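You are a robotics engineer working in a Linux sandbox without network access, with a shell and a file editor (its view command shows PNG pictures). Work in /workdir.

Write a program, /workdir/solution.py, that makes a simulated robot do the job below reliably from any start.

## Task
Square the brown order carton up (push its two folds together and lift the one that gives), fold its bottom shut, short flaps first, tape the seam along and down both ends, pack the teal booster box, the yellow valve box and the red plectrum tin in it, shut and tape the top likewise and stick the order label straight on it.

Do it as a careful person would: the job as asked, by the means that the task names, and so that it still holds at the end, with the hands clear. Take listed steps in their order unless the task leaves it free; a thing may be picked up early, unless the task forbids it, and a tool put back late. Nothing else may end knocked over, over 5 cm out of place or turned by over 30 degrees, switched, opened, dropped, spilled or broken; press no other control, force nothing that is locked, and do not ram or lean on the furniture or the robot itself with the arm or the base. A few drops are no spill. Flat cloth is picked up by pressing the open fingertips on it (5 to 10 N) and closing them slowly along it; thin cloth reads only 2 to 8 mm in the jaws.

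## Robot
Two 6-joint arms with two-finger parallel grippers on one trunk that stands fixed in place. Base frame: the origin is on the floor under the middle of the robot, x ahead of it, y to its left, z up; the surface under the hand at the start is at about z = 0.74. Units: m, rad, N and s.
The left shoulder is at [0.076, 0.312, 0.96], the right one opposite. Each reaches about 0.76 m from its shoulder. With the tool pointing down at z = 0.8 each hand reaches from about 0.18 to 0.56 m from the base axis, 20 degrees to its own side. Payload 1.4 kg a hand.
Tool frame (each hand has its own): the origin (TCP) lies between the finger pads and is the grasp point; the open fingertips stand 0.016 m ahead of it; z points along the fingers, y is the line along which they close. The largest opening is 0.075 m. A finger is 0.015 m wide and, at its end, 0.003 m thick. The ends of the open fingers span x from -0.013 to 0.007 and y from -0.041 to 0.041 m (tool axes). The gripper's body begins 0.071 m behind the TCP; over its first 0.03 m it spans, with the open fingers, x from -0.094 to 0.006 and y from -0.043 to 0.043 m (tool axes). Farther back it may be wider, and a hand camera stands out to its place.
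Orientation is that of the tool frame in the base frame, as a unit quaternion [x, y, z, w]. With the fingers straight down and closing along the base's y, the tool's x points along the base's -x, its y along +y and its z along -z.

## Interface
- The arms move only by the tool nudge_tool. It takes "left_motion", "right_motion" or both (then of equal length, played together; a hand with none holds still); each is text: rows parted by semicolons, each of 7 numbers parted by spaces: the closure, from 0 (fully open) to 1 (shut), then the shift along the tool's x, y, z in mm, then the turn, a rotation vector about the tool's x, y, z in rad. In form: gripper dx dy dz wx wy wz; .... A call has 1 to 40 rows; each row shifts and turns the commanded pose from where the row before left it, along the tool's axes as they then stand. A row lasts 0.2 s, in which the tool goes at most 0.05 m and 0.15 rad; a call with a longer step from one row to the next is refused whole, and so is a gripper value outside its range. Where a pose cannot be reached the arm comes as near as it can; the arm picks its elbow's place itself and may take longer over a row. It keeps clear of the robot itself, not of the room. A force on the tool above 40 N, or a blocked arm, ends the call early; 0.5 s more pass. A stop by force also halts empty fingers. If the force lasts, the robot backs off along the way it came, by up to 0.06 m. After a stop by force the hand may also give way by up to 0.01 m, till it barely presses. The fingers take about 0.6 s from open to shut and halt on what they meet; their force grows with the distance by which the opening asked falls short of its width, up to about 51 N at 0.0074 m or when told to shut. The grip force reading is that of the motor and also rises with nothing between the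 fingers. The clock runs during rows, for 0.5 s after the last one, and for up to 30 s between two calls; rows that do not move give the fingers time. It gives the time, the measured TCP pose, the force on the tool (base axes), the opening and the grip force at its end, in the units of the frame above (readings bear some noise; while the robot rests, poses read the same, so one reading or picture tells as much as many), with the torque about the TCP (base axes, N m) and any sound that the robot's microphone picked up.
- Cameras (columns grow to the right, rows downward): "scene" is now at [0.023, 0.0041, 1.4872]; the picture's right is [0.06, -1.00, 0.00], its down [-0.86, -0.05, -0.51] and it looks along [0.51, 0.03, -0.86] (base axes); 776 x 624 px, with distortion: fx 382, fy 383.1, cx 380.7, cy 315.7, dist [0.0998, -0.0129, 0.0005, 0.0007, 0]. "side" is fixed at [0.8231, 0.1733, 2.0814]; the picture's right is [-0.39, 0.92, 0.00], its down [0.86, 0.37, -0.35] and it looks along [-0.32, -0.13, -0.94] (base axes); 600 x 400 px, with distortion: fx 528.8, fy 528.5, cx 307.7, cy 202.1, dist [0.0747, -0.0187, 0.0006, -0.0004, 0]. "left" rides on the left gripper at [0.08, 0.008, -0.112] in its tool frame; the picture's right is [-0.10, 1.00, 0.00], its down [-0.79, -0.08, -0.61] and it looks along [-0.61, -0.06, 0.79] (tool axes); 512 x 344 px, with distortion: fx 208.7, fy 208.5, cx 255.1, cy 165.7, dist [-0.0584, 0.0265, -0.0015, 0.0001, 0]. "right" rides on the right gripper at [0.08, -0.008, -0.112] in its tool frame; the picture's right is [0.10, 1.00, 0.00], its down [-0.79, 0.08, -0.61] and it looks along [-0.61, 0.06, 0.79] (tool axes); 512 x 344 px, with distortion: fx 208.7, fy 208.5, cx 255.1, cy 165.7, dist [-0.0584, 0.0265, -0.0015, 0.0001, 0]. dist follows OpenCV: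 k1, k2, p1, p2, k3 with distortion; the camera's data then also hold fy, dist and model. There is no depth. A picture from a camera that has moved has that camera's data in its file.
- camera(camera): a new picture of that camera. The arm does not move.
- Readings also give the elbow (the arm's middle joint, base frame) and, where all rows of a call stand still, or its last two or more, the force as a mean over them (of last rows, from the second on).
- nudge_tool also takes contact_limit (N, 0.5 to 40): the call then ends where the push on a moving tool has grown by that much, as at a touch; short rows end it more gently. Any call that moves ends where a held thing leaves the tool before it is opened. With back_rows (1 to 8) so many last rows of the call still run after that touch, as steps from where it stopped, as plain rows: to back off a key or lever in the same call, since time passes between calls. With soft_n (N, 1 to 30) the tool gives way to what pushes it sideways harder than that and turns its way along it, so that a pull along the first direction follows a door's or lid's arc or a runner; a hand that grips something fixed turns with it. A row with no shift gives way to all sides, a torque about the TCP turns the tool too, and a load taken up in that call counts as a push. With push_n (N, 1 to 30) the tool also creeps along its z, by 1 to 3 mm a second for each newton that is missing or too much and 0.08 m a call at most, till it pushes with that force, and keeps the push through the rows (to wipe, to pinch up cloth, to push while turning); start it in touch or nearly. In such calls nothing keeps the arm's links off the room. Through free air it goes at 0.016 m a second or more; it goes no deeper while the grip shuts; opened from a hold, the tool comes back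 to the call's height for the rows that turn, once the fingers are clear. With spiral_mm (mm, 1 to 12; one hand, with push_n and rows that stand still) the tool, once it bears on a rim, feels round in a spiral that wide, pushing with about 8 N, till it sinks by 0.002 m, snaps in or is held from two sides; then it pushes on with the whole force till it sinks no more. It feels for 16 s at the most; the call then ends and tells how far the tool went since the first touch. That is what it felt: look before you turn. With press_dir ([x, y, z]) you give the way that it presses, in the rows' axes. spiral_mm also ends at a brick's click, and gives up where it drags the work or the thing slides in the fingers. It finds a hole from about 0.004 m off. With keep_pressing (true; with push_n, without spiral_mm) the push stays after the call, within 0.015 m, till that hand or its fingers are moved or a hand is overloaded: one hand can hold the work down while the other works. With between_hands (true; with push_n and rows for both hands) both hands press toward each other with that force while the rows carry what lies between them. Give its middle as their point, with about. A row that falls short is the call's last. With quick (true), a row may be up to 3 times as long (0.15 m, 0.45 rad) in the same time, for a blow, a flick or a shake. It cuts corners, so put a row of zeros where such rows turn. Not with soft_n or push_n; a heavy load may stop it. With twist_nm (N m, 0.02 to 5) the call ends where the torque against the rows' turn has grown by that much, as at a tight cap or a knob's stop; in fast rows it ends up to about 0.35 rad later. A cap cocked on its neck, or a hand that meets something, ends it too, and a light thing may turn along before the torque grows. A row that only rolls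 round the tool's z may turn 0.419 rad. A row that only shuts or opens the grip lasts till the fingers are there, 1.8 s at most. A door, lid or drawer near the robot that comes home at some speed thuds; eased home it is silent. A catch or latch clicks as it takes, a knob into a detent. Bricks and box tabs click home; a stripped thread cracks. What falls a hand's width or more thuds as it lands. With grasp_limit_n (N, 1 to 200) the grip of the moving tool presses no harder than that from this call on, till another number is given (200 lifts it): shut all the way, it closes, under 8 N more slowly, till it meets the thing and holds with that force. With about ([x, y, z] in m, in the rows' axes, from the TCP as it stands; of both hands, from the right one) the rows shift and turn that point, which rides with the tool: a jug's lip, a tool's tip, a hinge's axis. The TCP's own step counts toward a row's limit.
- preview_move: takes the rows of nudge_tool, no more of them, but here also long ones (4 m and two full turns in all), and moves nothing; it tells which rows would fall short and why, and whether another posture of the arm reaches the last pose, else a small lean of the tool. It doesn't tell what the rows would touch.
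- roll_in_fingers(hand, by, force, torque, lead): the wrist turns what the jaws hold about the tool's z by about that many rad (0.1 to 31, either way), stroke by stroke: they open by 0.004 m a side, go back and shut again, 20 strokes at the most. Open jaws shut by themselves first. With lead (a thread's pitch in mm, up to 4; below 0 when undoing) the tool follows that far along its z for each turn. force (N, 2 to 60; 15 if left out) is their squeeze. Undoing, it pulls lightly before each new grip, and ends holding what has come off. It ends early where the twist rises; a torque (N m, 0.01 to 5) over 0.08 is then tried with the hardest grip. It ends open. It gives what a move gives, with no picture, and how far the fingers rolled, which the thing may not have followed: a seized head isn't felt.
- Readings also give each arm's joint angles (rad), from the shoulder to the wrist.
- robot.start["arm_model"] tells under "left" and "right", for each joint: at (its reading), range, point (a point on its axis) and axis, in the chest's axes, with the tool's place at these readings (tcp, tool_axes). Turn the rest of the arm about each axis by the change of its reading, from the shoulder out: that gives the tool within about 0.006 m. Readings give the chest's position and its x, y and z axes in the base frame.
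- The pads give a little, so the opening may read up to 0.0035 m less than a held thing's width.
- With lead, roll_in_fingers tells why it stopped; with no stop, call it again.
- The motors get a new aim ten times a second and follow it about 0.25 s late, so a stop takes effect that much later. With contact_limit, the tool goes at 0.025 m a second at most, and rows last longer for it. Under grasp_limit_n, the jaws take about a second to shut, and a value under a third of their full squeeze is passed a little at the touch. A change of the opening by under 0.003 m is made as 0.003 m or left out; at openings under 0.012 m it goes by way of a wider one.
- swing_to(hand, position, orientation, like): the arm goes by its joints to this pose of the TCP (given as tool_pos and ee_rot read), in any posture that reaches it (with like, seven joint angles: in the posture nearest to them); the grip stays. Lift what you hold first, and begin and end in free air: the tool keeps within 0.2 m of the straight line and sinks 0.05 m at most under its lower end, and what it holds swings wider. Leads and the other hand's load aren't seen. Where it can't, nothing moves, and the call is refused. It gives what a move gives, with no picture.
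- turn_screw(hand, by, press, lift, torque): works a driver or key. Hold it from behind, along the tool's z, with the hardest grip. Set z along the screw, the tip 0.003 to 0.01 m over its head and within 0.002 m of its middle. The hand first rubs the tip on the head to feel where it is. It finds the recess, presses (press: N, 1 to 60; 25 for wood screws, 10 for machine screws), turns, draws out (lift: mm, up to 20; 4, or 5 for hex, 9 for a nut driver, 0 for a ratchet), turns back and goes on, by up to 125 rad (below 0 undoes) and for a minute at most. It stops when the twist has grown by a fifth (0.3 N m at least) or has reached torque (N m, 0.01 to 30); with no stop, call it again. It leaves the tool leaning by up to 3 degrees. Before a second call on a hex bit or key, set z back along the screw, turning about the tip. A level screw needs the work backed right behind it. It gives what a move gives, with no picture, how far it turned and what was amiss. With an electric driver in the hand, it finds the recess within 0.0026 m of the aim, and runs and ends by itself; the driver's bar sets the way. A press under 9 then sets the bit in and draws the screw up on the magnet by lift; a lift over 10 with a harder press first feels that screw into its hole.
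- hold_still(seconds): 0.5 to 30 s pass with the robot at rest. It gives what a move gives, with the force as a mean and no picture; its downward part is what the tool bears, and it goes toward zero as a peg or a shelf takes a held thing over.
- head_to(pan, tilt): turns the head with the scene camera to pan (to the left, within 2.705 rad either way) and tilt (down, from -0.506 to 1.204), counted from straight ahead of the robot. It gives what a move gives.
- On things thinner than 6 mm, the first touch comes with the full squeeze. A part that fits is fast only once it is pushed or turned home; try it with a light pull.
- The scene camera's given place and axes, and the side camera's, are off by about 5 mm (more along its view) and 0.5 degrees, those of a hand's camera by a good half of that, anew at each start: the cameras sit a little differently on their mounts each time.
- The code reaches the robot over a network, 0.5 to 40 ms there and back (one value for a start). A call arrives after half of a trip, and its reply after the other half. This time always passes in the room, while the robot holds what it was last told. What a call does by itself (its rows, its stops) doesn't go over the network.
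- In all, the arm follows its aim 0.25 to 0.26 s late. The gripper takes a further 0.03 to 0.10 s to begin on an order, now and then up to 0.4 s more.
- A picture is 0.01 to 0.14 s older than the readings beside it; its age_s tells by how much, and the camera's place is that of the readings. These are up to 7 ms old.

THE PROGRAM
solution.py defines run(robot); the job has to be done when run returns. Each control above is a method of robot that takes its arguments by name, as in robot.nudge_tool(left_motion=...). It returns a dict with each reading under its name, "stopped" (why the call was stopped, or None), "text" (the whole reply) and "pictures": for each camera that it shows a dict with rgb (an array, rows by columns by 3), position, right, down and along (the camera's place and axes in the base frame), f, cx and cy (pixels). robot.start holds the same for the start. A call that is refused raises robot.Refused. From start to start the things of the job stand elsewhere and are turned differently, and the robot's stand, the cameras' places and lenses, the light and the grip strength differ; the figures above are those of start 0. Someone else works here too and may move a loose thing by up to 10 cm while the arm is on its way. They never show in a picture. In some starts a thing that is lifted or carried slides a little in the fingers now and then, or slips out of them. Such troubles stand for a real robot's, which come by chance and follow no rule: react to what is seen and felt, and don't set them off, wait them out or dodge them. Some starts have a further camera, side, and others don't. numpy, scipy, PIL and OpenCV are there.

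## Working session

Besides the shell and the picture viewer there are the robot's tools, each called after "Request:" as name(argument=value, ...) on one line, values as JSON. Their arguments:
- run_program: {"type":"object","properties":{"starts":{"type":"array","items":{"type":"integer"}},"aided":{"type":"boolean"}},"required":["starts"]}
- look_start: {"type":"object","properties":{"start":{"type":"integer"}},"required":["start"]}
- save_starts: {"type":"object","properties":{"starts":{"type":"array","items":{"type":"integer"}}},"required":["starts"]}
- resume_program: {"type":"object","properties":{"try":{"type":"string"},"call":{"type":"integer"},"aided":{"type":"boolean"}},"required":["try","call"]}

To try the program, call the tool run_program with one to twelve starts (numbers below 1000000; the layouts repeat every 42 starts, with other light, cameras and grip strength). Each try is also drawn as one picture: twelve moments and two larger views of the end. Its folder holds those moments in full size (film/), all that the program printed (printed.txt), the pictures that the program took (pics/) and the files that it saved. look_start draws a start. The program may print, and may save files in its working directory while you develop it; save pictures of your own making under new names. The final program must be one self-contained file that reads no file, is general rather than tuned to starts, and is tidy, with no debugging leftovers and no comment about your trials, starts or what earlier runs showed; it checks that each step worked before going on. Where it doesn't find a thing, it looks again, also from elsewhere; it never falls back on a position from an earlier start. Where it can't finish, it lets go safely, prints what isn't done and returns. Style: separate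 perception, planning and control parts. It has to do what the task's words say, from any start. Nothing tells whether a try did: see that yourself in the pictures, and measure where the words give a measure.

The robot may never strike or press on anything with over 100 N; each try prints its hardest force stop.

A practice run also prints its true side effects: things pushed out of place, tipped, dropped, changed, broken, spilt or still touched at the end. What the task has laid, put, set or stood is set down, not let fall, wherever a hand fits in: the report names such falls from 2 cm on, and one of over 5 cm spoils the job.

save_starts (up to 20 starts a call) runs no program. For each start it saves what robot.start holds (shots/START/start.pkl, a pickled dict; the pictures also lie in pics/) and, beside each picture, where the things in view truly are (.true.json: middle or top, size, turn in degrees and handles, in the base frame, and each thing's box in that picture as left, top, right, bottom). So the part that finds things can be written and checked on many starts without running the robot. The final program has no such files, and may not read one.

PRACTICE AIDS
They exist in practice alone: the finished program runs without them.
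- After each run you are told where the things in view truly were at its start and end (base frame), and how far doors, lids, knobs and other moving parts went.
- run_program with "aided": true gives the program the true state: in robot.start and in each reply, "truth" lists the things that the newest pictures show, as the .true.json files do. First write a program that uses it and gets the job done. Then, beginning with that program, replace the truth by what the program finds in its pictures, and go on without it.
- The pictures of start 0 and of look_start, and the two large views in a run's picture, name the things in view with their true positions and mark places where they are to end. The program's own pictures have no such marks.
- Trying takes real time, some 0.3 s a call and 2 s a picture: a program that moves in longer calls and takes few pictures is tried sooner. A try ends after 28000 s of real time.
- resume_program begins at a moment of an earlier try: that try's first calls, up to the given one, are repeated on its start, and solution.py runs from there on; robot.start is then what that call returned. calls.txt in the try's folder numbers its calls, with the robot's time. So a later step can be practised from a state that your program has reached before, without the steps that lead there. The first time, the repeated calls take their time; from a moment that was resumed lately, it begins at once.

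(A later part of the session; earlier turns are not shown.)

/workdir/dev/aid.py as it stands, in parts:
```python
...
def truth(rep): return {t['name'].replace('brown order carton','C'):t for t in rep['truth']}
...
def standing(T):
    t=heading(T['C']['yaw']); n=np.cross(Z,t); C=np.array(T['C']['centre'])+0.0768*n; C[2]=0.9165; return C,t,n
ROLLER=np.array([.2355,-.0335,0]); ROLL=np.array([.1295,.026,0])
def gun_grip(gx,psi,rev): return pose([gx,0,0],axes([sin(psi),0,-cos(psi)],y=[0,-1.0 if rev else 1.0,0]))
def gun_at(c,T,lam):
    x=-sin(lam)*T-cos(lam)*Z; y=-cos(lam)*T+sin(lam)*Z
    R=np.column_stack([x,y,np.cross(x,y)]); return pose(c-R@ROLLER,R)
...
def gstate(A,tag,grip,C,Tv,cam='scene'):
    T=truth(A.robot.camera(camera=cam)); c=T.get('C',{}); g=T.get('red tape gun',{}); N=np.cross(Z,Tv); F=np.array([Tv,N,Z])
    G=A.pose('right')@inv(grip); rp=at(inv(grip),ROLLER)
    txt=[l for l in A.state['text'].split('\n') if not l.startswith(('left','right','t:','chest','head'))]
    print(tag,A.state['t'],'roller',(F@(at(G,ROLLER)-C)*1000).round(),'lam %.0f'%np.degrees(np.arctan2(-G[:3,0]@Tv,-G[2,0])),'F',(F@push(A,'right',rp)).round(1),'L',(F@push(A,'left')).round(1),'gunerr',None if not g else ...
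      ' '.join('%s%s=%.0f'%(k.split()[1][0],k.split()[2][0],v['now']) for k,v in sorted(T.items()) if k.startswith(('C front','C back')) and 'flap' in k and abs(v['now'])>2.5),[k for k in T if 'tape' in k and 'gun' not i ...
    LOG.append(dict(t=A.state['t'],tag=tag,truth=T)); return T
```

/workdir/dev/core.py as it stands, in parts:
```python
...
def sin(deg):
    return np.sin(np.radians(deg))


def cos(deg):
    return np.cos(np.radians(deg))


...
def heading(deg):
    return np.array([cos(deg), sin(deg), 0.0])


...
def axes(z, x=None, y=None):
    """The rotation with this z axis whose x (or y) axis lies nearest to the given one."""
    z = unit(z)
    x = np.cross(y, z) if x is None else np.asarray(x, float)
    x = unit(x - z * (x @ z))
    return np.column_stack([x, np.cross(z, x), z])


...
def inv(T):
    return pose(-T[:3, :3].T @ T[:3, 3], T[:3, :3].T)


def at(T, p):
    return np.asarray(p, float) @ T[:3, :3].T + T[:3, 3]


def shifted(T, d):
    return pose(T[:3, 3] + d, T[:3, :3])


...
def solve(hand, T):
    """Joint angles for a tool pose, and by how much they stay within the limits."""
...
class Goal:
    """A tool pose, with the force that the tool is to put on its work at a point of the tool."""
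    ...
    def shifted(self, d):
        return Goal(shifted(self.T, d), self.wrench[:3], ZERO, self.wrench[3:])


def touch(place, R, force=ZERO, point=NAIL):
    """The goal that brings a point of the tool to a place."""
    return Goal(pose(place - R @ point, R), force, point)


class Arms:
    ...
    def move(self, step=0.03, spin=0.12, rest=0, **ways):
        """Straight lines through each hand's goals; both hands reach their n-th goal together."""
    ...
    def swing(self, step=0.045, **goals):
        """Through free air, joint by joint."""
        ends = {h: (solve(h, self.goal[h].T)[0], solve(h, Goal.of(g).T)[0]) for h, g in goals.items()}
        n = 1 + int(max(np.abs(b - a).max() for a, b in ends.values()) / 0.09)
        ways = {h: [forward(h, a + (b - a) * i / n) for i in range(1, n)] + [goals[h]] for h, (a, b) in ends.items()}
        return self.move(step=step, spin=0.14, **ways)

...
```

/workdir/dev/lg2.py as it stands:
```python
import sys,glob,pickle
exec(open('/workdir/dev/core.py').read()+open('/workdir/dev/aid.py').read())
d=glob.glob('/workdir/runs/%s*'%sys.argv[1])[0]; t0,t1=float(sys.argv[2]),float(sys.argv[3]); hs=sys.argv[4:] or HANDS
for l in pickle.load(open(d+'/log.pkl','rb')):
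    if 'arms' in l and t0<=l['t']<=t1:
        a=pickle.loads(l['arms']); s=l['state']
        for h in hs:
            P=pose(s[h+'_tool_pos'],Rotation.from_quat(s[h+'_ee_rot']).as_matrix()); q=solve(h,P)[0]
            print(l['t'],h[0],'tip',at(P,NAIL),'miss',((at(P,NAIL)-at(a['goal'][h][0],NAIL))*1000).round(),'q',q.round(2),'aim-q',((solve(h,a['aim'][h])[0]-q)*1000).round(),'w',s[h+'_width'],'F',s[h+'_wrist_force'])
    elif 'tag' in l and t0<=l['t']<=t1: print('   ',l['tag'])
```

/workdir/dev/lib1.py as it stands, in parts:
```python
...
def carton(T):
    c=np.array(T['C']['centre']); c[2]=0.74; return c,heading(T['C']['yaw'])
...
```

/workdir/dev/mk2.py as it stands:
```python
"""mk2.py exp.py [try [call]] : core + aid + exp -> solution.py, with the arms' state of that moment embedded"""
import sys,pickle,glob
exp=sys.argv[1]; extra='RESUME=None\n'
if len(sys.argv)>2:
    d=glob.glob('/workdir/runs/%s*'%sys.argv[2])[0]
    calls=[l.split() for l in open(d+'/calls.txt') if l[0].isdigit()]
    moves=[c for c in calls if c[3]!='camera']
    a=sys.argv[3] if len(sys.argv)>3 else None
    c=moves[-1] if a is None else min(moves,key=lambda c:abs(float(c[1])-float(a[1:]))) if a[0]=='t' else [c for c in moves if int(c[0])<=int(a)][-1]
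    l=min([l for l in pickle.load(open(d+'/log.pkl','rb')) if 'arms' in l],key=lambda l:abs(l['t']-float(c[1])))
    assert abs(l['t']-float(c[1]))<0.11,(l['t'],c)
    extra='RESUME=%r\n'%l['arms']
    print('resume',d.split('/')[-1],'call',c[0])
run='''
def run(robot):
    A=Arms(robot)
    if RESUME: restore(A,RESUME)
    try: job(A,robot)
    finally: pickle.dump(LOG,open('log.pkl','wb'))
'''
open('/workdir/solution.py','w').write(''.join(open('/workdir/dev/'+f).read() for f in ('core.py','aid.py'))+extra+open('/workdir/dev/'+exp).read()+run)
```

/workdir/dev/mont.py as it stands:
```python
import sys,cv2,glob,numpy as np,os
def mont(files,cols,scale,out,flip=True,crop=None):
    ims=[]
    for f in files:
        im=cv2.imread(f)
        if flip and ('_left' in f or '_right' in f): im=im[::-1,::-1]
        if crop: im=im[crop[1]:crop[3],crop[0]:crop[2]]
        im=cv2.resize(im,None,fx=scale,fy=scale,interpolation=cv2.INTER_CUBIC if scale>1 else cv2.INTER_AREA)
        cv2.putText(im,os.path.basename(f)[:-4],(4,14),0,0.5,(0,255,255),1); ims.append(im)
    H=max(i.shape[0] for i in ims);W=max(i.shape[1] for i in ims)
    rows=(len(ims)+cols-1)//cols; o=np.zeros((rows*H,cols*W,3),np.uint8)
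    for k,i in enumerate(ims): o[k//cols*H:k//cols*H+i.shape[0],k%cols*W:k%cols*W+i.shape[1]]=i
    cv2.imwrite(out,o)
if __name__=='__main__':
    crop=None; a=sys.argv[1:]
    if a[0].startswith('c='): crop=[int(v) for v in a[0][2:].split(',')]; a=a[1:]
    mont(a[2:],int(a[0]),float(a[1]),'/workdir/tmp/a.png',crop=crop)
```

View /workdir/tmp/a.png

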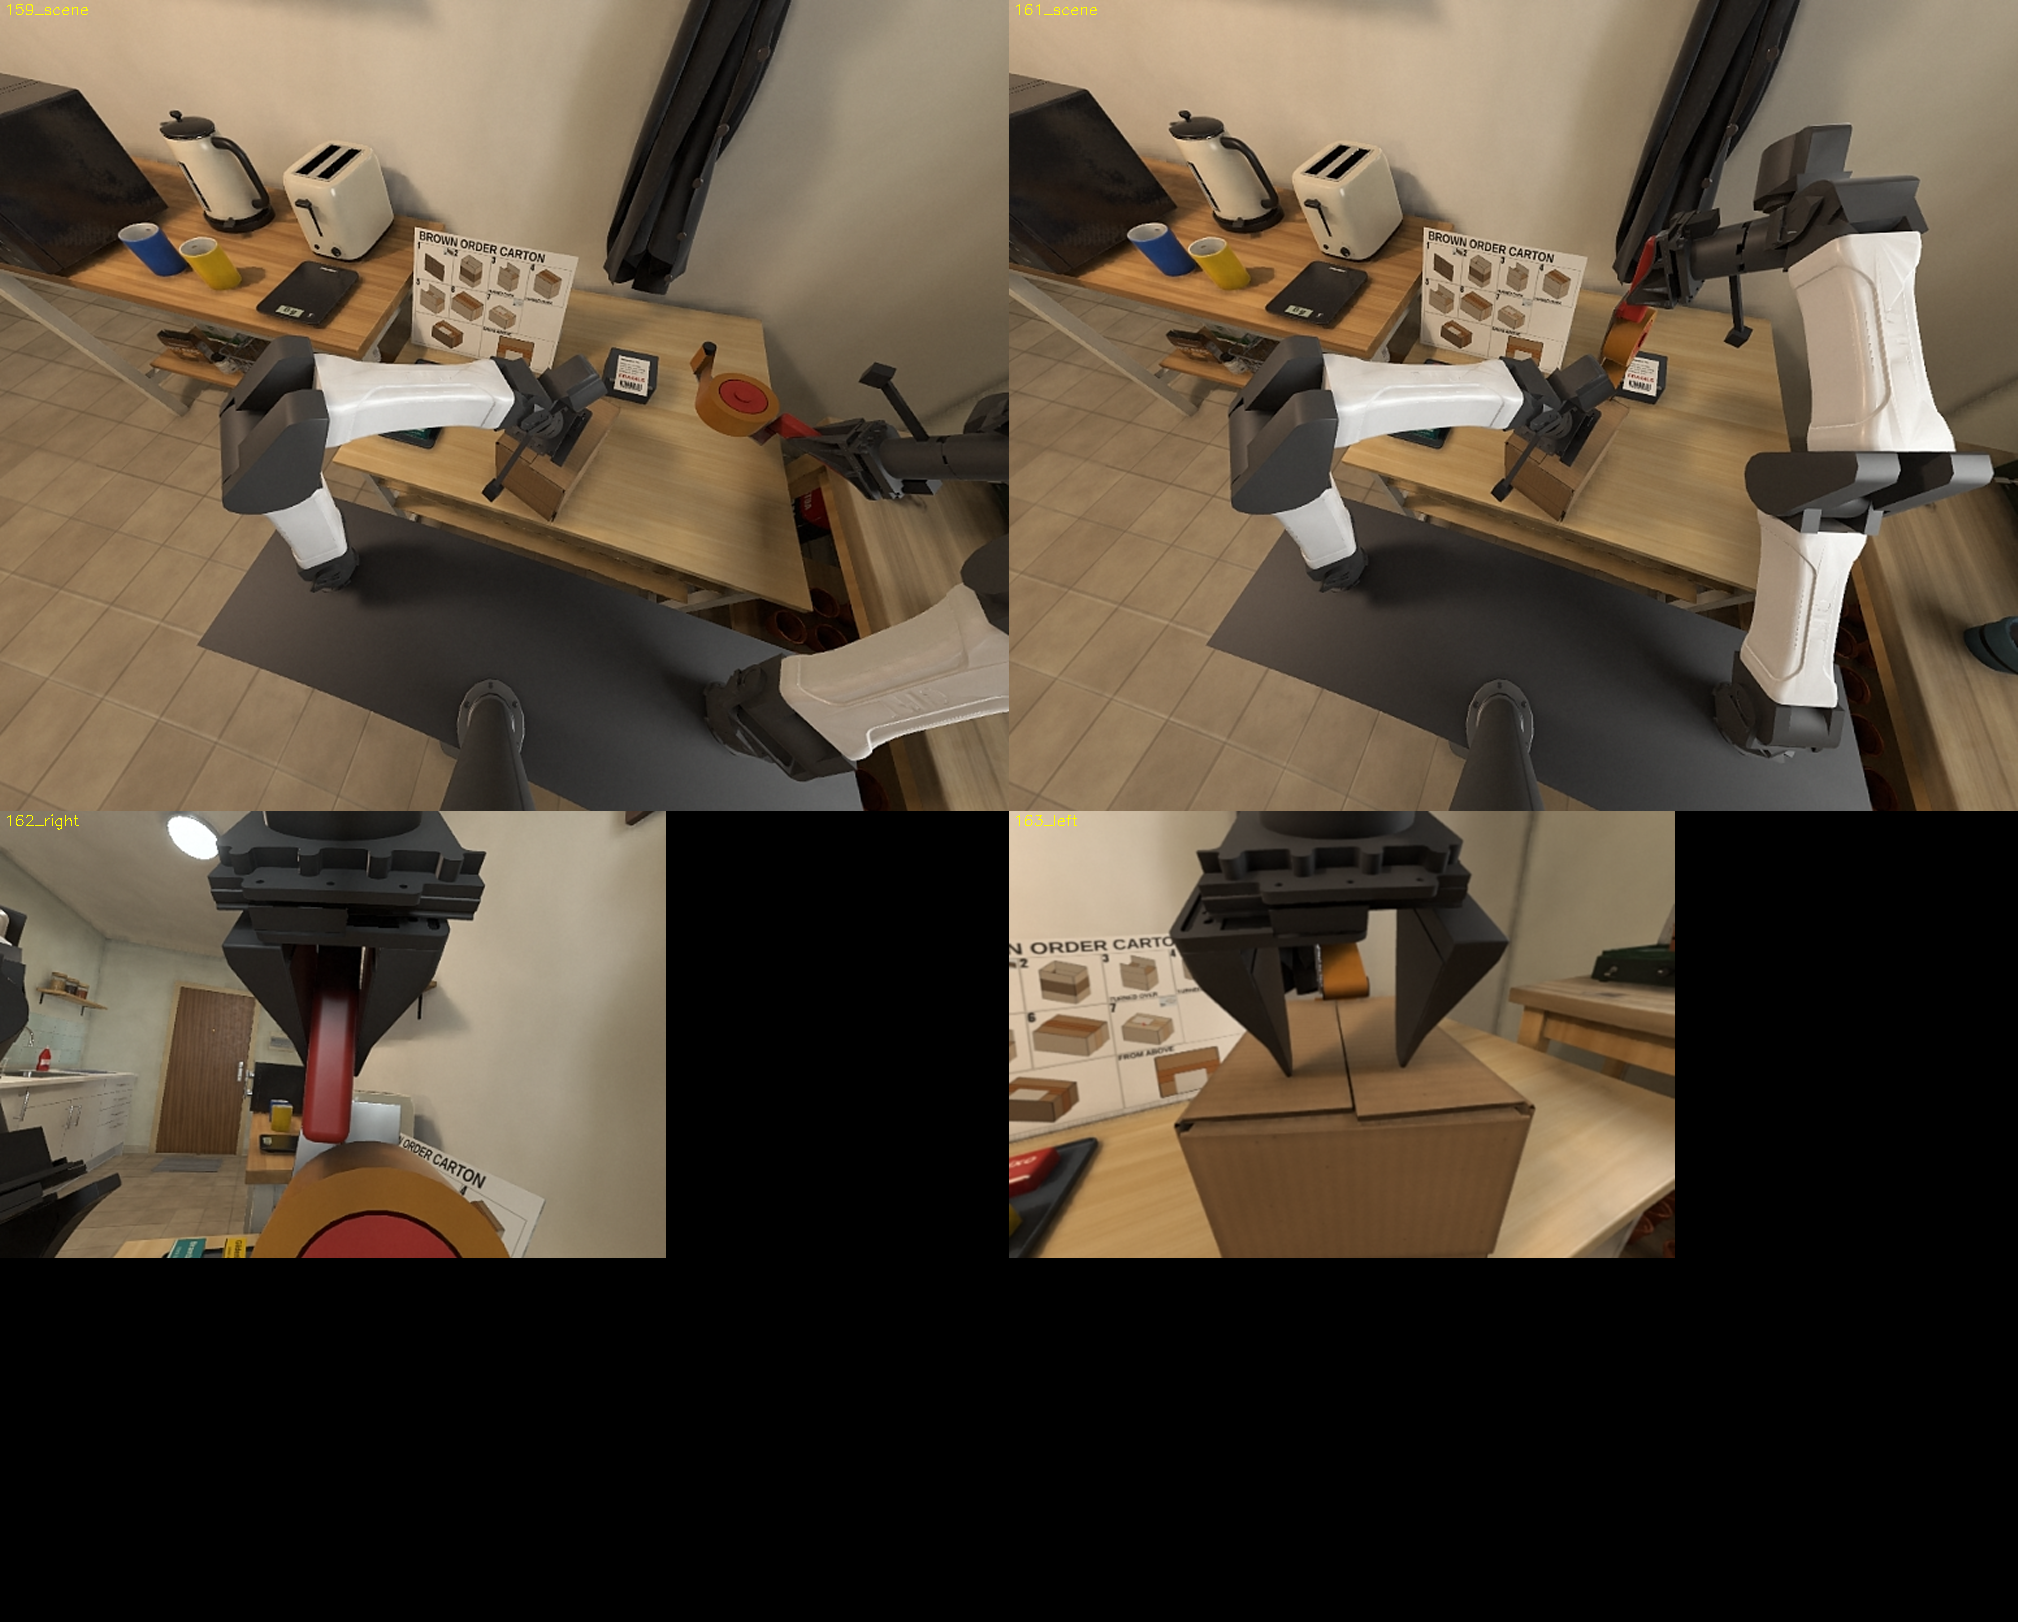

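```bash
cd /workdir
cat > dev/e24.py <<'E'
def job(A,robot):
    T=truth(robot.camera(camera='scene'))
    C,t,n=standing(T); C[2]=.9218; Tv=-t; N=np.cross(Z,Tv)
    rev=gun_grip(0.025,30,True); rp=at(inv(rev),ROLLER); E=.1137; r=.012
    def gun(s,z,lam,Ft=0,Fz=0,lat=0): return Goal(gun_at(C+s*Tv+z*Z+lat*N,Tv,lam)@rev,Ft*Tv+Fz*Z,rp)
    st=lambda tag: gstate(A,tag,rev,C,Tv)
    print([[round(solve('right',gun(s,z,lam,lat=lat).T)[1],2) for lam in (0,10,20,30)] for s,z,lat in ((-.16,.02,.14),(-.16,-.055,0),(-.126,0,0),(-.11,.012,0))])
    A.swing(right=gun(-.16,.0,25,lat=.14),step=0.025); st('stage')
    A.move(right=gun(-.16,-.055,20),step=0.015,rest=1); st('ready')
    A.move(right=gun(-E-r,-.055,20,2),step=0.008); st('touch')
    A.move(right=gun(-E-r,-.055,20,5),step=0.008); st('press')
    A.move(right=gun(-E-r,-.03,20,5,1),step=0.008); st('up')
    A.move(right=gun(-E-r,0,20,5,1),step=0.008); st('up')
    A.move(right=[gun(-E-r*cos(a),r*sin(a),20,5*cos(a)+sin(a),-6*sin(a)+cos(a)) for a in (30,60,90)],step=0.008); st('corner')
    A.move(right=gun(-.08,r,20,1,-6),step=0.008); st('top')
    A.move(right=gun(-.05,r,15,1,-6),step=0.008); st('top'); robot.camera(camera='left'); robot.camera(camera='side')
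E
python3 dev/mk2.py e24.py 040 129
```

```text
resume 040_start8 call 129
```

Request:
resume_program(try="040_start8", call=129, aided=true)

```text
start 8: the program ran to its end; ended at 187 s after 21 calls; force stops 0; side effects: mo carton back bottom is still touched; mo carton front bottom is still touched; mo gun is still touched; picture: runs/041_start8/film.png
truly, at the start (base frame, m): brown order carton middle [0.465, 0.09, 0.742], turned -90.0 degrees; teal booster box middle [0.403, 0.35, 0.765], turned -90.0 degrees; brown order carton inside top [0.42, 0.09, 0.818], turned -90.0 degrees; yellow valve box middle [0.486, 0.35, 0.764], turned -90.0 degrees; red plectrum tin middle [0.568, 0.35, 0.755], turned -90.0 degrees; order label middle [0.669, -0.15, 0.815], turned -90.0 degrees; brown order carton back bottom flap middle [0.376, -0.06, 0.751], turned to 0.0 degrees (shut 90.0, open 0.0); brown order carton front bottom flap middle [0.376, 0.09, 0.742], turned to 0.0 degrees (shut 90.0, open 0.0); brown order carton left bottom flap middle [0.38, 0.125, 0.748], turned to 0.0 degrees (shut 90.0, open 0.0); brown order carton back wall middle [0.465, -0.06, 0.751], turned to 178.0 degrees (shut 90.0, open 0.0); order tray middle [0.485, 0.35, 0.746], turned -90.0 degrees; brown order carton left wall middle [0.465, 0.125, 0.748], turned to 2.0 degrees (shut 90.0, open 0.0); brown order carton back top flap middle [0.554, -0.06, 0.751], turned to 0.0 degrees (shut 90.0, open 0.0); brown order carton left top flap middle [0.55, 0.125, 0.748], turned to 0.0 degrees (shut 90.0, open 0.0); brown order carton front top flap middle [0.554, 0.09, 0.742], turned to 0.0 degrees (shut 90.0, open 0.0); red tape gun middle [0.496, -0.3, 0.769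], turned 0.0 degrees
truly, at the end (base frame, m): brown order carton middle [0.374, -0.074, 0.866], turned -20.0 degrees; teal booster box middle [0.403, 0.35, 0.765], turned -90.0 degrees; brown order carton inside top [0.4, -0.002, 0.911], turned -20.0 degrees; yellow valve box middle [0.486, 0.35, 0.764], turned -90.0 degrees; red plectrum tin middle [0.568, 0.35, 0.755], turned -90.0 degrees; order label middle [0.669, -0.15, 0.815], turned -90.0 degrees; brown order carton left bottom flap middle [0.333, 0.02, 0.911], turned to 93.0 degrees (shut 90.0, open 0.0); brown order carton left wall middle [0.298, 0.035, 0.866], turned to 87.4 degrees (shut 90.0, open 0.0); brown order carton front bottom flap middle [0.387, -0.039, 0.917], turned to 90.4 degrees (shut 90.0, open 0.0); brown order carton back bottom flap middle [0.419, 0.032, 0.917], turned to 90.6 degrees (shut 90.0, open 0.0); red tape gun middle [0.452, -0.026, 1.079], turned -25.0 degrees; brown order carton back wall middle [0.432, 0.068, 0.866], turned to 92.6 degrees (shut 90.0, open 0.0); brown order carton left top flap middle [0.299, 0.035, 0.781], turned to 1.1 degrees (shut 90.0, open 0.0); brown order carton front top flap middle [0.374, -0.074, 0.778], turned to 0.4 degrees (shut 90.0, open 0.0); brown order carton back top flap middle [0.432, 0.067, 0.778], turned to 0.8 degrees (shut 90.0, open 0.0); brown order carton right wall middle [0.508, -0.041, 0.866], turned to 87.4 degrees (shut 90.0, open 0.0)
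truly, parts that move: brown order carton back bottom flap turns from 90 (shut) to 0 (open) degrees: 0 at the start, 0 to 90.6 on the way, 90.6 at the end; brown order carton front bottom flap turns from 90 (shut) to 0 (open) degrees: 0 at the start, 0 to 90.4 on the way, 90.4 at the end; brown order carton left bottom flap turns from 90 (shut) to 0 (open) degrees: 0 at the start, 0 to 93.1 on the way, 93 at the end; brown order carton back wall turns from 90 (shut) to 0 (open) degrees: 178 at the start, 92.6 to 178 on the way, 92.6 at the end; brown order carton left wall turns from 90 (shut) to 0 (open) degrees: 2 at the start, 2 to 87.4 on the way, 87.4 at the end; brown order carton back top flap turns from 90 (shut) to 0 (open) degrees: 0 at the start, 0 to 1.9 on the way, 0.8 at the end; brown order carton left top flap turns from 90 (shut) to 0 (open) degrees: 0 at the start, 0 to 1.1 on the way, 1.1 at the end; brown order carton front top flap turns from 90 (shut) to 0 (open) degrees: 0 at the start, -0.7 to 0.4 on the way, 0.4 at the end
[[np.float64(-0.19), np.float64(0.2), np.float64(0.62), np.float64(0.85)], [np.float64(-0.02), np.float64(0.35), np.float64(0.73), np.float64(1.11)], [np.float64(-0.16), np.float64(0.23), np.float64(0.57), np.float64(0.93)], [np.float64(-0.16), np.float64(0.23), np.float64(0.56), np.float64(0.9)]]
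stage 175.0 roller [-155.  139.   -1.] lam 24 F [-0.9 -0.7 -1.1] L [ -1.8   0.5 -20.1] gunerr [ 4.  4. -6.] C [0.374, -0.074, 0.866] -20.0 90 bb=91 fb=90 [] 
ready 177.8 roller [-155.    1.  -58.] lam 20 F [-0.2 -0.  -0.1] L [ -1.8   0.5 -20.1] gunerr [ 3.  6. -7.] C [0.374, -0.074, 0.866] -20.0 90 bb=91 fb=90 [] 
touch 179.4 roller [-139.    2.  -57.] lam 21 F [3.3 0.7 1.4] L [ -1.8   0.5 -20.1] gunerr [-0.  6. -8.] C [0.374, -0.074, 0.866] -20.0 90 bb=91 fb=90 [] 
press 180.3 roller [-135.    2.  -58.] lam 21 F [5.9 0.4 0.8] L [ -1.8   0.5 -20.1] gunerr [-3.  7. -8.] C [0.374, -0.074, 0.866] -20.0 90 bb=91 fb=90 [] 
up 181.7 roller [-129.    3.  -30.] lam 20 F [ 4.8 -0.7 -0.2] L [ -1.8   0.5 -20.1] gunerr [-2.  8. -6.] C [0.374, -0.074, 0.866] -20.0 90 bb=91 fb=90 [] 
up 183.1 roller [-107.  -14.   15.] lam 18 F [ 2.6 -0.9 -3.2] L [ -1.7   0.5 -20.1] gunerr [ 1.  5. -6.] C [0.374, -0.074, 0.866] -20.0 90 bb=91 fb=90 [] ['heard: rip']
corner 184.5 roller [-70.  -8.  12.] lam 14 F [-1.7 -0.3 -8.6] L [ -1.7   0.4 -20. ] gunerr [ 3.  3. -4.] C [0.374, -0.074, 0.866] -20.0 90 bb=91 fb=90 [] ['heard: rip']
top 186.1 roller [-65.  -8.  13.] lam 18 F [-0.   0.4 -6.5] L [ -1.7   0.5 -20.1] gunerr [ 1.  5. -5.] C [0.374, -0.074, 0.866] -20.0 90 bb=91 fb=90 [] 
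top 187.1 roller [-42.  -1.  12.] lam 14 F [ 0.7 -0.1 -6.6] L [ -1.7   0.5 -20.1] gunerr [ 0.  6. -4.] C [0.374, -0.074, 0.866] -20.0 90 bb=91 fb=90 [] ['heard: rip']
```

```bash
cd /workdir; ls runs/041_start8/pics | grep png | tr '\n' ' '; python3 - <<'E'
import cv2,glob,numpy as np
fs=sorted(glob.glob('runs/041_start8/pics/*.png'))
sc=[cv2.resize(cv2.imread(f)[170:370,380:560],None,fx=2,fy=2,interpolation=cv2.INTER_CUBIC) for f in fs if 'scene' in f][-8:]
top=np.vstack([np.hstack(sc[:4]),np.hstack(sc[4:8])])
l=cv2.imread([f for f in fs if 'left' in f][-1])[::-1,::-1]; s=cv2.imread([f for f in fs if 'side' in f][-1])
l=cv2.resize(l[60:260,130:380],None,fx=2.5,fy=2.5,interpolation=cv2.INTER_CUBIC); s=cv2.resize(s,None,fx=1.25,fy=1.25)
b=np.zeros((500,top.shape[1],3),np.uint8); b[:,:625]=l; b[:,625:1375]=s
cv2.imwrite('tmp/a.png',np.vstack([top,b]))
E
```

```text
162_scene.png 164_scene.png 166_scene.png 168_scene.png 170_scene.png 172_scene.png 174_scene.png 176_scene.png 178_scene.png 180_scene.png 181_left.png 182_side.png 
```

View /workdir/tmp/a.png

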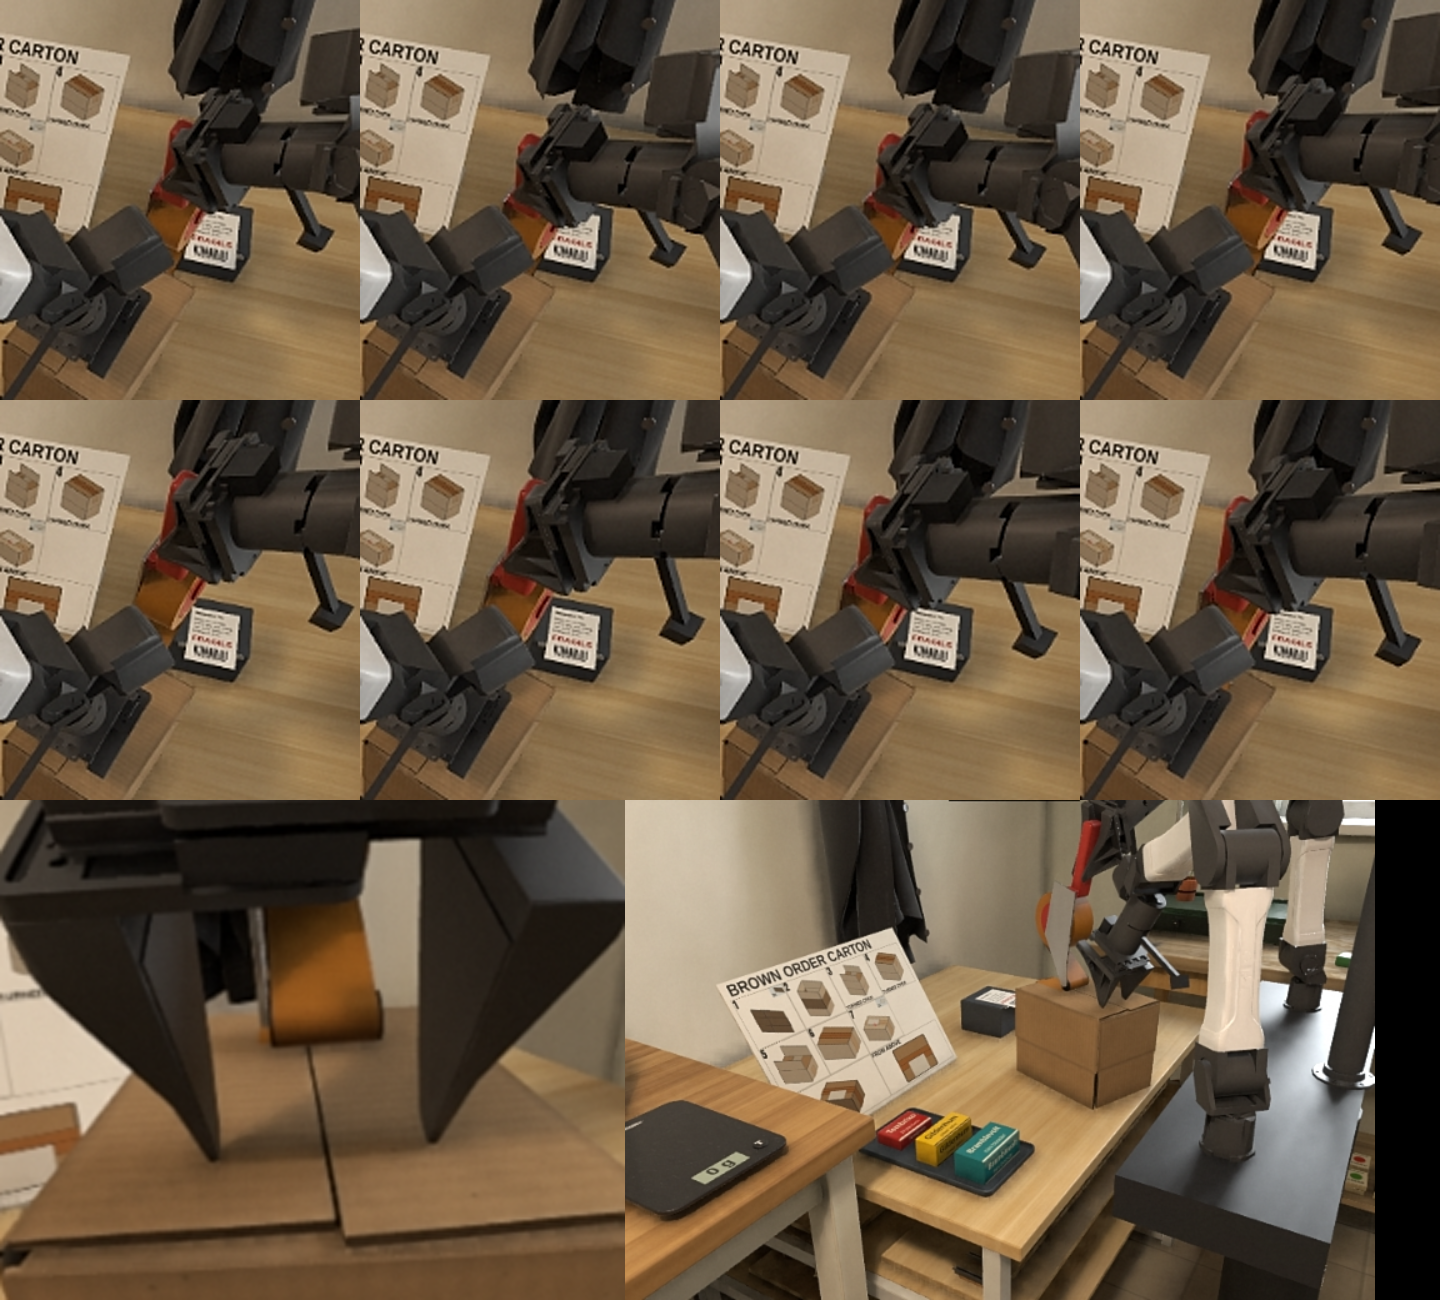

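```bash
cd /workdir; cat > dev/e25.py <<'E'
def job(A,robot):
    T=truth(robot.camera(camera='scene'))
    C,t,n=standing(T); C[2]=.9218; Tv=-t; N=np.cross(Z,Tv)
    rev=gun_grip(0.025,30,True); rp=at(inv(rev),ROLLER); E=.1137; r=.012
    def gun(s,z,lam,Ft=0,Fz=0,lat=-.006): return Goal(gun_at(C+s*Tv+z*Z+lat*N,Tv,lam)@rev,Ft*Tv+Fz*Z,rp)
    st=lambda tag: gstate(A,tag,rev,C,Tv)
    a=heading(-75); R=axes(cos(35)*a-sin(35)*Z,x=-a); P=C-.06*N-.01*Tv
    G=A.goal['left'].T
    A.move(left=[Goal(shifted(G,.0*Z),-8*Z),shifted(G,.02*Z)],step=0.01); st('left up')
    A.opening['left']=0
    A.move(left=[shifted(G,.03*Z-.1*N),touch(P+.03*Z-.03*N,R)]); A.move(left=[touch(P+.01*Z,R),touch(P,R,-10*Z)],step=0.01); st('left on')
    A.move(right=gun(0,r,20,1,-6),step=0.008); st('top')
    A.move(right=gun(.06,r,40,1,-6),step=0.008,spin=.05); st('top')
    A.move(right=gun(.10,r,60,1,-5),step=0.008,spin=.05); st('top')
    A.move(right=[gun(E+r*sin(a),r*cos(a),60+a/9,-4*sin(a),-4*cos(a)-sin(a)) for a in (0,30,60,90)],step=0.008); st('corner')
    A.move(right=gun(E+r,-.03,70,-4,-1),step=0.008); st('wall')
    A.move(right=gun(E+r,-.06,70,-4,-1),step=0.008); st('wall'); robot.camera(camera='side')
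    for lam in (60,50,40,30,20):
        A.move(right=gun(E+r,-.06,lam,-4,0),step=0.008,spin=.05); st('cut %d'%lam)
    robot.camera(camera='side')
    A.move(right=gun(E+r+.04,-.06,30),step=0.008); st('off'); robot.camera(camera='side')
E
python3 dev/mk2.py e25.py 041
```

```text
resume 041_start8 call 147
```

Request:
resume_program(try="041_start8", call=147, aided=true)

```text
start 8: the program ran to its end; ended at 217 s after 33 calls; force stops 0; side effects: mo gun is still touched; picture: runs/042_start8/film.png
truly, at the start (base frame, m): brown order carton middle [0.465, 0.09, 0.742], turned -90.0 degrees; teal booster box middle [0.403, 0.35, 0.765], turned -90.0 degrees; brown order carton inside top [0.42, 0.09, 0.818], turned -90.0 degrees; yellow valve box middle [0.486, 0.35, 0.764], turned -90.0 degrees; red plectrum tin middle [0.568, 0.35, 0.755], turned -90.0 degrees; order label middle [0.669, -0.15, 0.815], turned -90.0 degrees; brown order carton back bottom flap middle [0.376, -0.06, 0.751], turned to 0.0 degrees (shut 90.0, open 0.0); brown order carton front bottom flap middle [0.376, 0.09, 0.742], turned to 0.0 degrees (shut 90.0, open 0.0); brown order carton left bottom flap middle [0.38, 0.125, 0.748], turned to 0.0 degrees (shut 90.0, open 0.0); brown order carton back wall middle [0.465, -0.06, 0.751], turned to 178.0 degrees (shut 90.0, open 0.0); order tray middle [0.485, 0.35, 0.746], turned -90.0 degrees; brown order carton left wall middle [0.465, 0.125, 0.748], turned to 2.0 degrees (shut 90.0, open 0.0); brown order carton back top flap middle [0.554, -0.06, 0.751], turned to 0.0 degrees (shut 90.0, open 0.0); brown order carton left top flap middle [0.55, 0.125, 0.748], turned to 0.0 degrees (shut 90.0, open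 0.0); brown order carton front top flap middle [0.554, 0.09, 0.742], turned to 0.0 degrees (shut 90.0, open 0.0); red tape gun middle [0.496, -0.3, 0.769], turned 0.0 degrees
truly, at the end (base frame, m): brown order carton middle [0.37, -0.084, 0.866], turned -20.0 degrees; teal booster box middle [0.403, 0.35, 0.765], turned -90.0 degrees; brown order carton inside top [0.396, -0.012, 0.911], turned -20.0 degrees; yellow valve box middle [0.486, 0.35, 0.764], turned -90.0 degrees; red plectrum tin middle [0.568, 0.35, 0.755], turned -90.0 degrees; order label middle [0.669, -0.15, 0.815], turned -90.0 degrees; brown order carton back wall middle [0.427, 0.058, 0.866], turned to 92.6 degrees (shut 90.0, open 0.0); red tape gun middle [0.259, 0.076, 1.047], turned -13.0 degrees; brown order carton back bottom flap middle [0.415, 0.022, 0.917], turned to 90.5 degrees (shut 90.0, open 0.0); brown order carton back top flap middle [0.428, 0.059, 0.778], turned to -1.3 degrees (shut 90.0, open 0.0); brown order carton left bottom flap middle [0.329, 0.01, 0.911], turned to 93.0 degrees (shut 90.0, open 0.0); brown order carton left wall middle [0.293, 0.024, 0.866], turned to 87.4 degrees (shut 90.0, open 0.0); brown order carton left top flap middle [0.294, 0.024, 0.782], turned to 1.0 degrees (shut 90.0, open 0.0); brown order carton front bottom flap middle [0.383, -0.048, 0.917], turned to 90.2 degrees (shut 90.0, open 0.0); brown order carton right bottom flap middle [0.469, -0.037, 0.907], turned to 99.0 degrees (shut 90.0, open 0.0); brown order carton right wall middle [0.504, -0.051, 0.866], turned to 87.4 degrees (shut 90.0, open 0.0)
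truly, parts that move: brown order carton back bottom flap turns from 90 (shut) to 0 (open) degrees: 0 at the start, 0 to 90.6 on the way, 90.5 at the end; brown order carton front bottom flap turns from 90 (shut) to 0 (open) degrees: 0 at the start, 0 to 90.4 on the way, 90.2 at the end; brown order carton left bottom flap turns from 90 (shut) to 0 (open) degrees: 0 at the start, 0 to 93.1 on the way, 93 at the end; brown order carton back wall turns from 90 (shut) to 0 (open) degrees: 178 at the start, 92.6 to 178 on the way, 92.6 at the end; brown order carton left wall turns from 90 (shut) to 0 (open) degrees: 2 at the start, 2 to 87.4 on the way, 87.4 at the end; brown order carton back top flap turns from 90 (shut) to 0 (open) degrees: 0 at the start, -1.4 to 1 on the way, -1.3 at the end; brown order carton left top flap turns from 90 (shut) to 0 (open) degrees: 0 at the start, 0 to 1.1 on the way, 1 at the end; brown order carton front top flap turns from 90 (shut) to 0 (open) degrees: 0 at the start, 0 to 0.4 on the way, 0.4 at the end
left up 189.2 roller [-42.  -1.  12.] lam 14 F [ 0.6 -0.2 -6.8] L [ 1.8 -0.2  4.7] gunerr [-1.  6. -5.] C [0.374, -0.074, 0.866] -20.0 90 bb=90 fb=90 [] 
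left on 194.5 roller [-39.  -2.  12.] lam 14 F [ 0.4 -0.2 -7. ] L [  1.6   1.4 -10.2] gunerr [-0.  6. -4.] C [0.373, -0.077, 0.866] -20.0 90 bb=90 fb=90 [] ['heard: rip']
top 196.9 roller [  7. -10.  14.] lam 19 F [ 0.5 -0.  -6.3] L [  1.9   1.2 -10.1] gunerr [-1.  6. -6.] C [0.373, -0.077, 0.866] -20.0 90 bb=90 fb=90 [] ['heard: rip']
top 200.8 roller [ 68. -12.  14.] lam 39 F [ 0.  -0.3 -6.4] L [ 2.1  1.1 -9.9] gunerr [-3.  5. -6.] C [0.373, -0.077, 0.866] -20.0 90 bb=90 fb=90 [] ['heard: rip, rip']
top 204.2 roller [99. -8. 12.] lam 58 F [ 5.1  2.6 -0.5] L [ 2.2  1.1 -9.8] gunerr [-4.  2. -5.] C [0.373, -0.077, 0.866] -20.0 90 bb=90 fb=90 [] ['heard: rip']
corner 205.0 roller [99. -8. 12.] lam 58 F [22.2 12.6 28.5] L [ 2.2  1.  -9.8] gunerr [-4.  2. -5.] C [0.373, -0.077, 0.866] -20.0 90 bb=90 fb=90 [] 
wall 205.8 roller [99. -8. 12.] lam 58 F [20.   8.2 28.1] L [ 2.2  1.  -9.8] gunerr [-4.  2. -5.] C [0.373, -0.077, 0.866] -20.0 90 bb=90 fb=90 [] ['heard: rip']
wall 206.6 roller [99. -8. 12.] lam 58 F [17.5  3.2 27.6] L [ 2.4  0.9 -9.6] gunerr [-4.  2. -5.] C [0.373, -0.077, 0.866] -20.0 90 bb=90 fb=90 [] 
cut 60 208.1 roller [ 90. -17.  13.] lam 48 F [20.7 14.2 33.1] L [ 2.3  1.  -9.7] gunerr [-2.  3. -7.] C [0.373, -0.077, 0.866] -20.0 90 bb=90 fb=90 [] ['heard: rip']
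cut 50 209.7 roller [ 80. -27.  15.] lam 39 F [18.7 21.1 37.4] L [ 2.5  0.9 -9.7] gunerr [-1.  5. -6.] C [0.373, -0.077, 0.866] -20.0 90 bb=90 fb=90 [] 
cut 40 211.3 roller [ 75. -39.  16.] lam 28 F [ 5.9 16.2 26.1] L [ 2.5  0.9 -9.7] gunerr [-2.  5. -7.] C [0.373, -0.077, 0.866] -20.0 90 bb=90 fb=90 [] 
cut 30 212.8 roller [ 77. -52.  18.] lam 17 F [-8.9 -4.9 -7.3] L [ 2.5  0.9 -9.6] gunerr [-1.  6. -7.] C [0.373, -0.077, 0.866] -20.0 90 bb=90 fb=90 [] 
cut 20 214.4 roller [ 83. -59.  17.] lam 7 F [-10.6 -28.7 -41.2] L [ 2.8  1.  -9.5] gunerr [-0.  6. -6.] C [0.373, -0.076, 0.866] -20.0 90 bb=90 fb=90 [] 
off 217.0 roller [195. -39. -13.] lam 7 F [ -8.7 -23.3 -33.4] L [ 2.2 -1.4  4.9] gunerr [-3.  7. -9.] C [0.37, -0.084, 0.866] -20.0 90 bb=90 fb=90 [] ['heard: snap']
```

View /workdir/runs/042_start8/film.png

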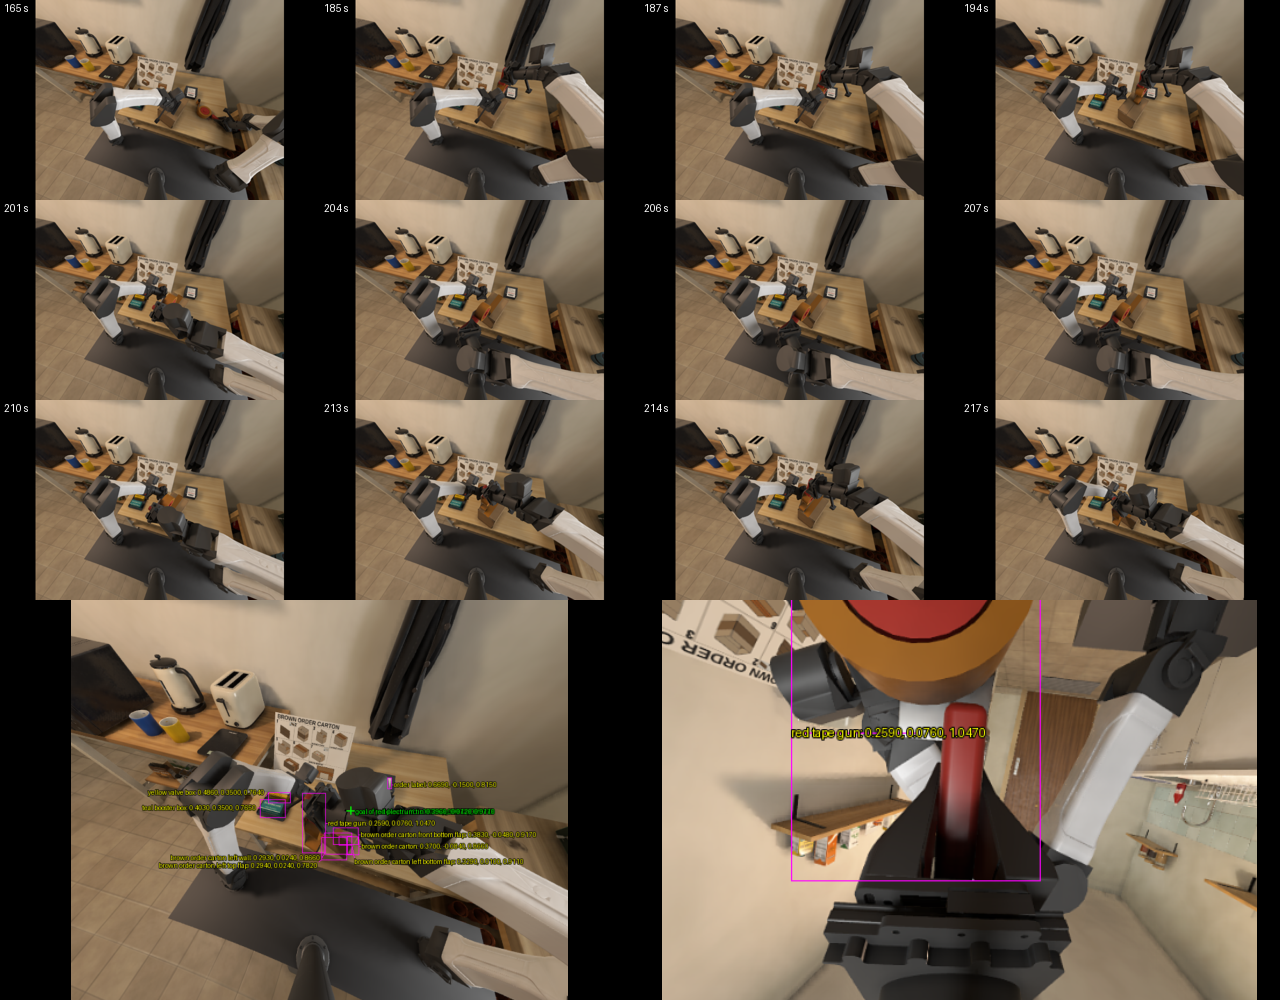

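```bash
cd /workdir; python3 dev/lg2.py 042 196 218 right; python3 dev/lg2.py 042 196 201 left; python3 dev/mont.py 2 1.3 $(ls runs/042_start8/pics/*side.png | tail -3); tail -34 runs/042_start8/calls.txt | head -20
```

```text
196.9 r tip [0.368 0.034 1.141] miss [-3.  2.  3.] q [ 0.77 -0.06  1.59  0.54  1.33 -0.51] aim-q [ 9. -3. 27. 44.  1. 31.] w 0.0218 F [4.8, 2.2, 5.9]
    top
200.8 r tip [0.247 0.077 1.116] miss [-4.  2.  4.] q [ 1.33 -0.23  1.94  0.27  1.98 -0.57] aim-q [  7.  12.  20.  22. -15.  39.] w 0.0218 F [1.7, 1.4, 4.9]
    top
204.2 r tip [0.168 0.106 1.071] miss [ 5. -2.  6.] q [ 1.7  -0.07  2.11 -0.05  2.45 -0.74] aim-q [ 33.  40.  18. -62.   8.  28.] w 0.0218 F [1.5, -1.0, 3.8]
    top
205.0 r tip [0.168 0.106 1.071] miss [ 49. -17.  47.] q [ 1.7  -0.07  2.11 -0.05  2.45 -0.74] aim-q [ 148.  233.   73. -315.  323. -252.] w 0.0218 F [1.6, -1.3, 2.9]
    corner
205.8 r tip [0.168 0.106 1.071] miss [ 49. -17.  77.] q [ 1.7  -0.07  2.11 -0.05  2.45 -0.74] aim-q [ 148.  302.  133. -441.  323. -252.] w 0.0218 F [1.2, -1.6, 2.4]
    wall
206.6 r tip [0.168 0.106 1.071] miss [ 49. -17. 107.] q [ 1.7  -0.07  2.11 -0.05  2.46 -0.74] aim-q [ 147.  384.  181. -571.  320. -254.] w 0.0218 F [1.6, -1.5, 1.3]
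    wall
208.1 r tip [0.203 0.101 1.097] miss [ 65. -16. 104.] q [ 1.55 -0.14  2.01  0.11  2.27 -0.63] aim-q [ 210.  231.  209. -402.  379. -171.] w 0.0218 F [-0.4, 0.0, -2.3]
    cut 60
209.7 r tip [0.24  0.091 1.118] miss [ 78. -17.  99.] q [ 1.38 -0.19  1.93  0.22  2.04 -0.54] aim-q [ 284.  128.  243. -304.  452. -127.] w 0.0218 F [-0.5, -0.9, -0.9]
    cut 50
211.3 r tip [0.279 0.08  1.135] miss [ 89. -18.  95.] q [ 1.18 -0.2   1.85  0.28  1.79 -0.44] aim-q [ 347.   31.  261. -230.  515. -124.] w 0.0218 F [-0.6, -1.5, -2.2]
    cut 40
212.8 r tip [0.314 0.071 1.145] miss [ 94. -16.  89.] q [ 0.98 -0.17  1.78  0.32  1.52 -0.33] aim-q [ 376.  -65.  271. -176.  556. -151.] w 0.0218 F [-3.0, -5.2, -4.4]
    cut 30
214.4 r tip [0.346 0.062 1.146] miss [ 93. -12.  80.] q [ 0.81 -0.1   1.7   0.35  1.28 -0.23] aim-q [ 353. -151.  283. -157.  540. -187.] w 0.0218 F [-6.9, -6.5, -2.7]
    cut 20
217.0 r tip [0.239 0.104 1.117] miss [56.  4. 61.] q [ 1.15 -0.14  1.77  0.41  1.52 -0.16] aim-q [ 373.  -26.  256. -278.  607. -164.] w 0.0218 F [3.2, 5.0, -1.6]
    off
196.9 l tip [0.44  0.059 0.915] miss [ 9.  8. -7.] q [ 0.35  0.24  2.01  0.17  0.87 -0.69] aim-q [ 19.  61.  27. 161.  64.  32.] w 0.0 F [0.9, 2.3, 14.6]
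    top
200.8 l tip [0.44  0.059 0.915] miss [10.  8. -7.] q [ 0.35  0.24  2.01  0.17  0.87 -0.69] aim-q [ 18.  60.  28. 161.  62.  32.] w 0.0 F [1.1, 2.3, 14.1]
    top
147 187.1 s nudge_tool
148 187.1 s camera
149 189.2 s nudge_tool
150 189.2 s camera
151 192.3 s nudge_tool
152 194.5 s nudge_tool
153 194.5 s camera
154 196.9 s nudge_tool
155 196.9 s camera
156 200.8 s nudge_tool
157 200.9 s camera
158 204.2 s nudge_tool
159 204.2 s camera
160 205.0 s nudge_tool
161 205.0 s camera
162 205.8 s nudge_tool
163 205.8 s camera
164 206.6 s nudge_tool
165 206.6 s camera
166 206.6 s camera
```

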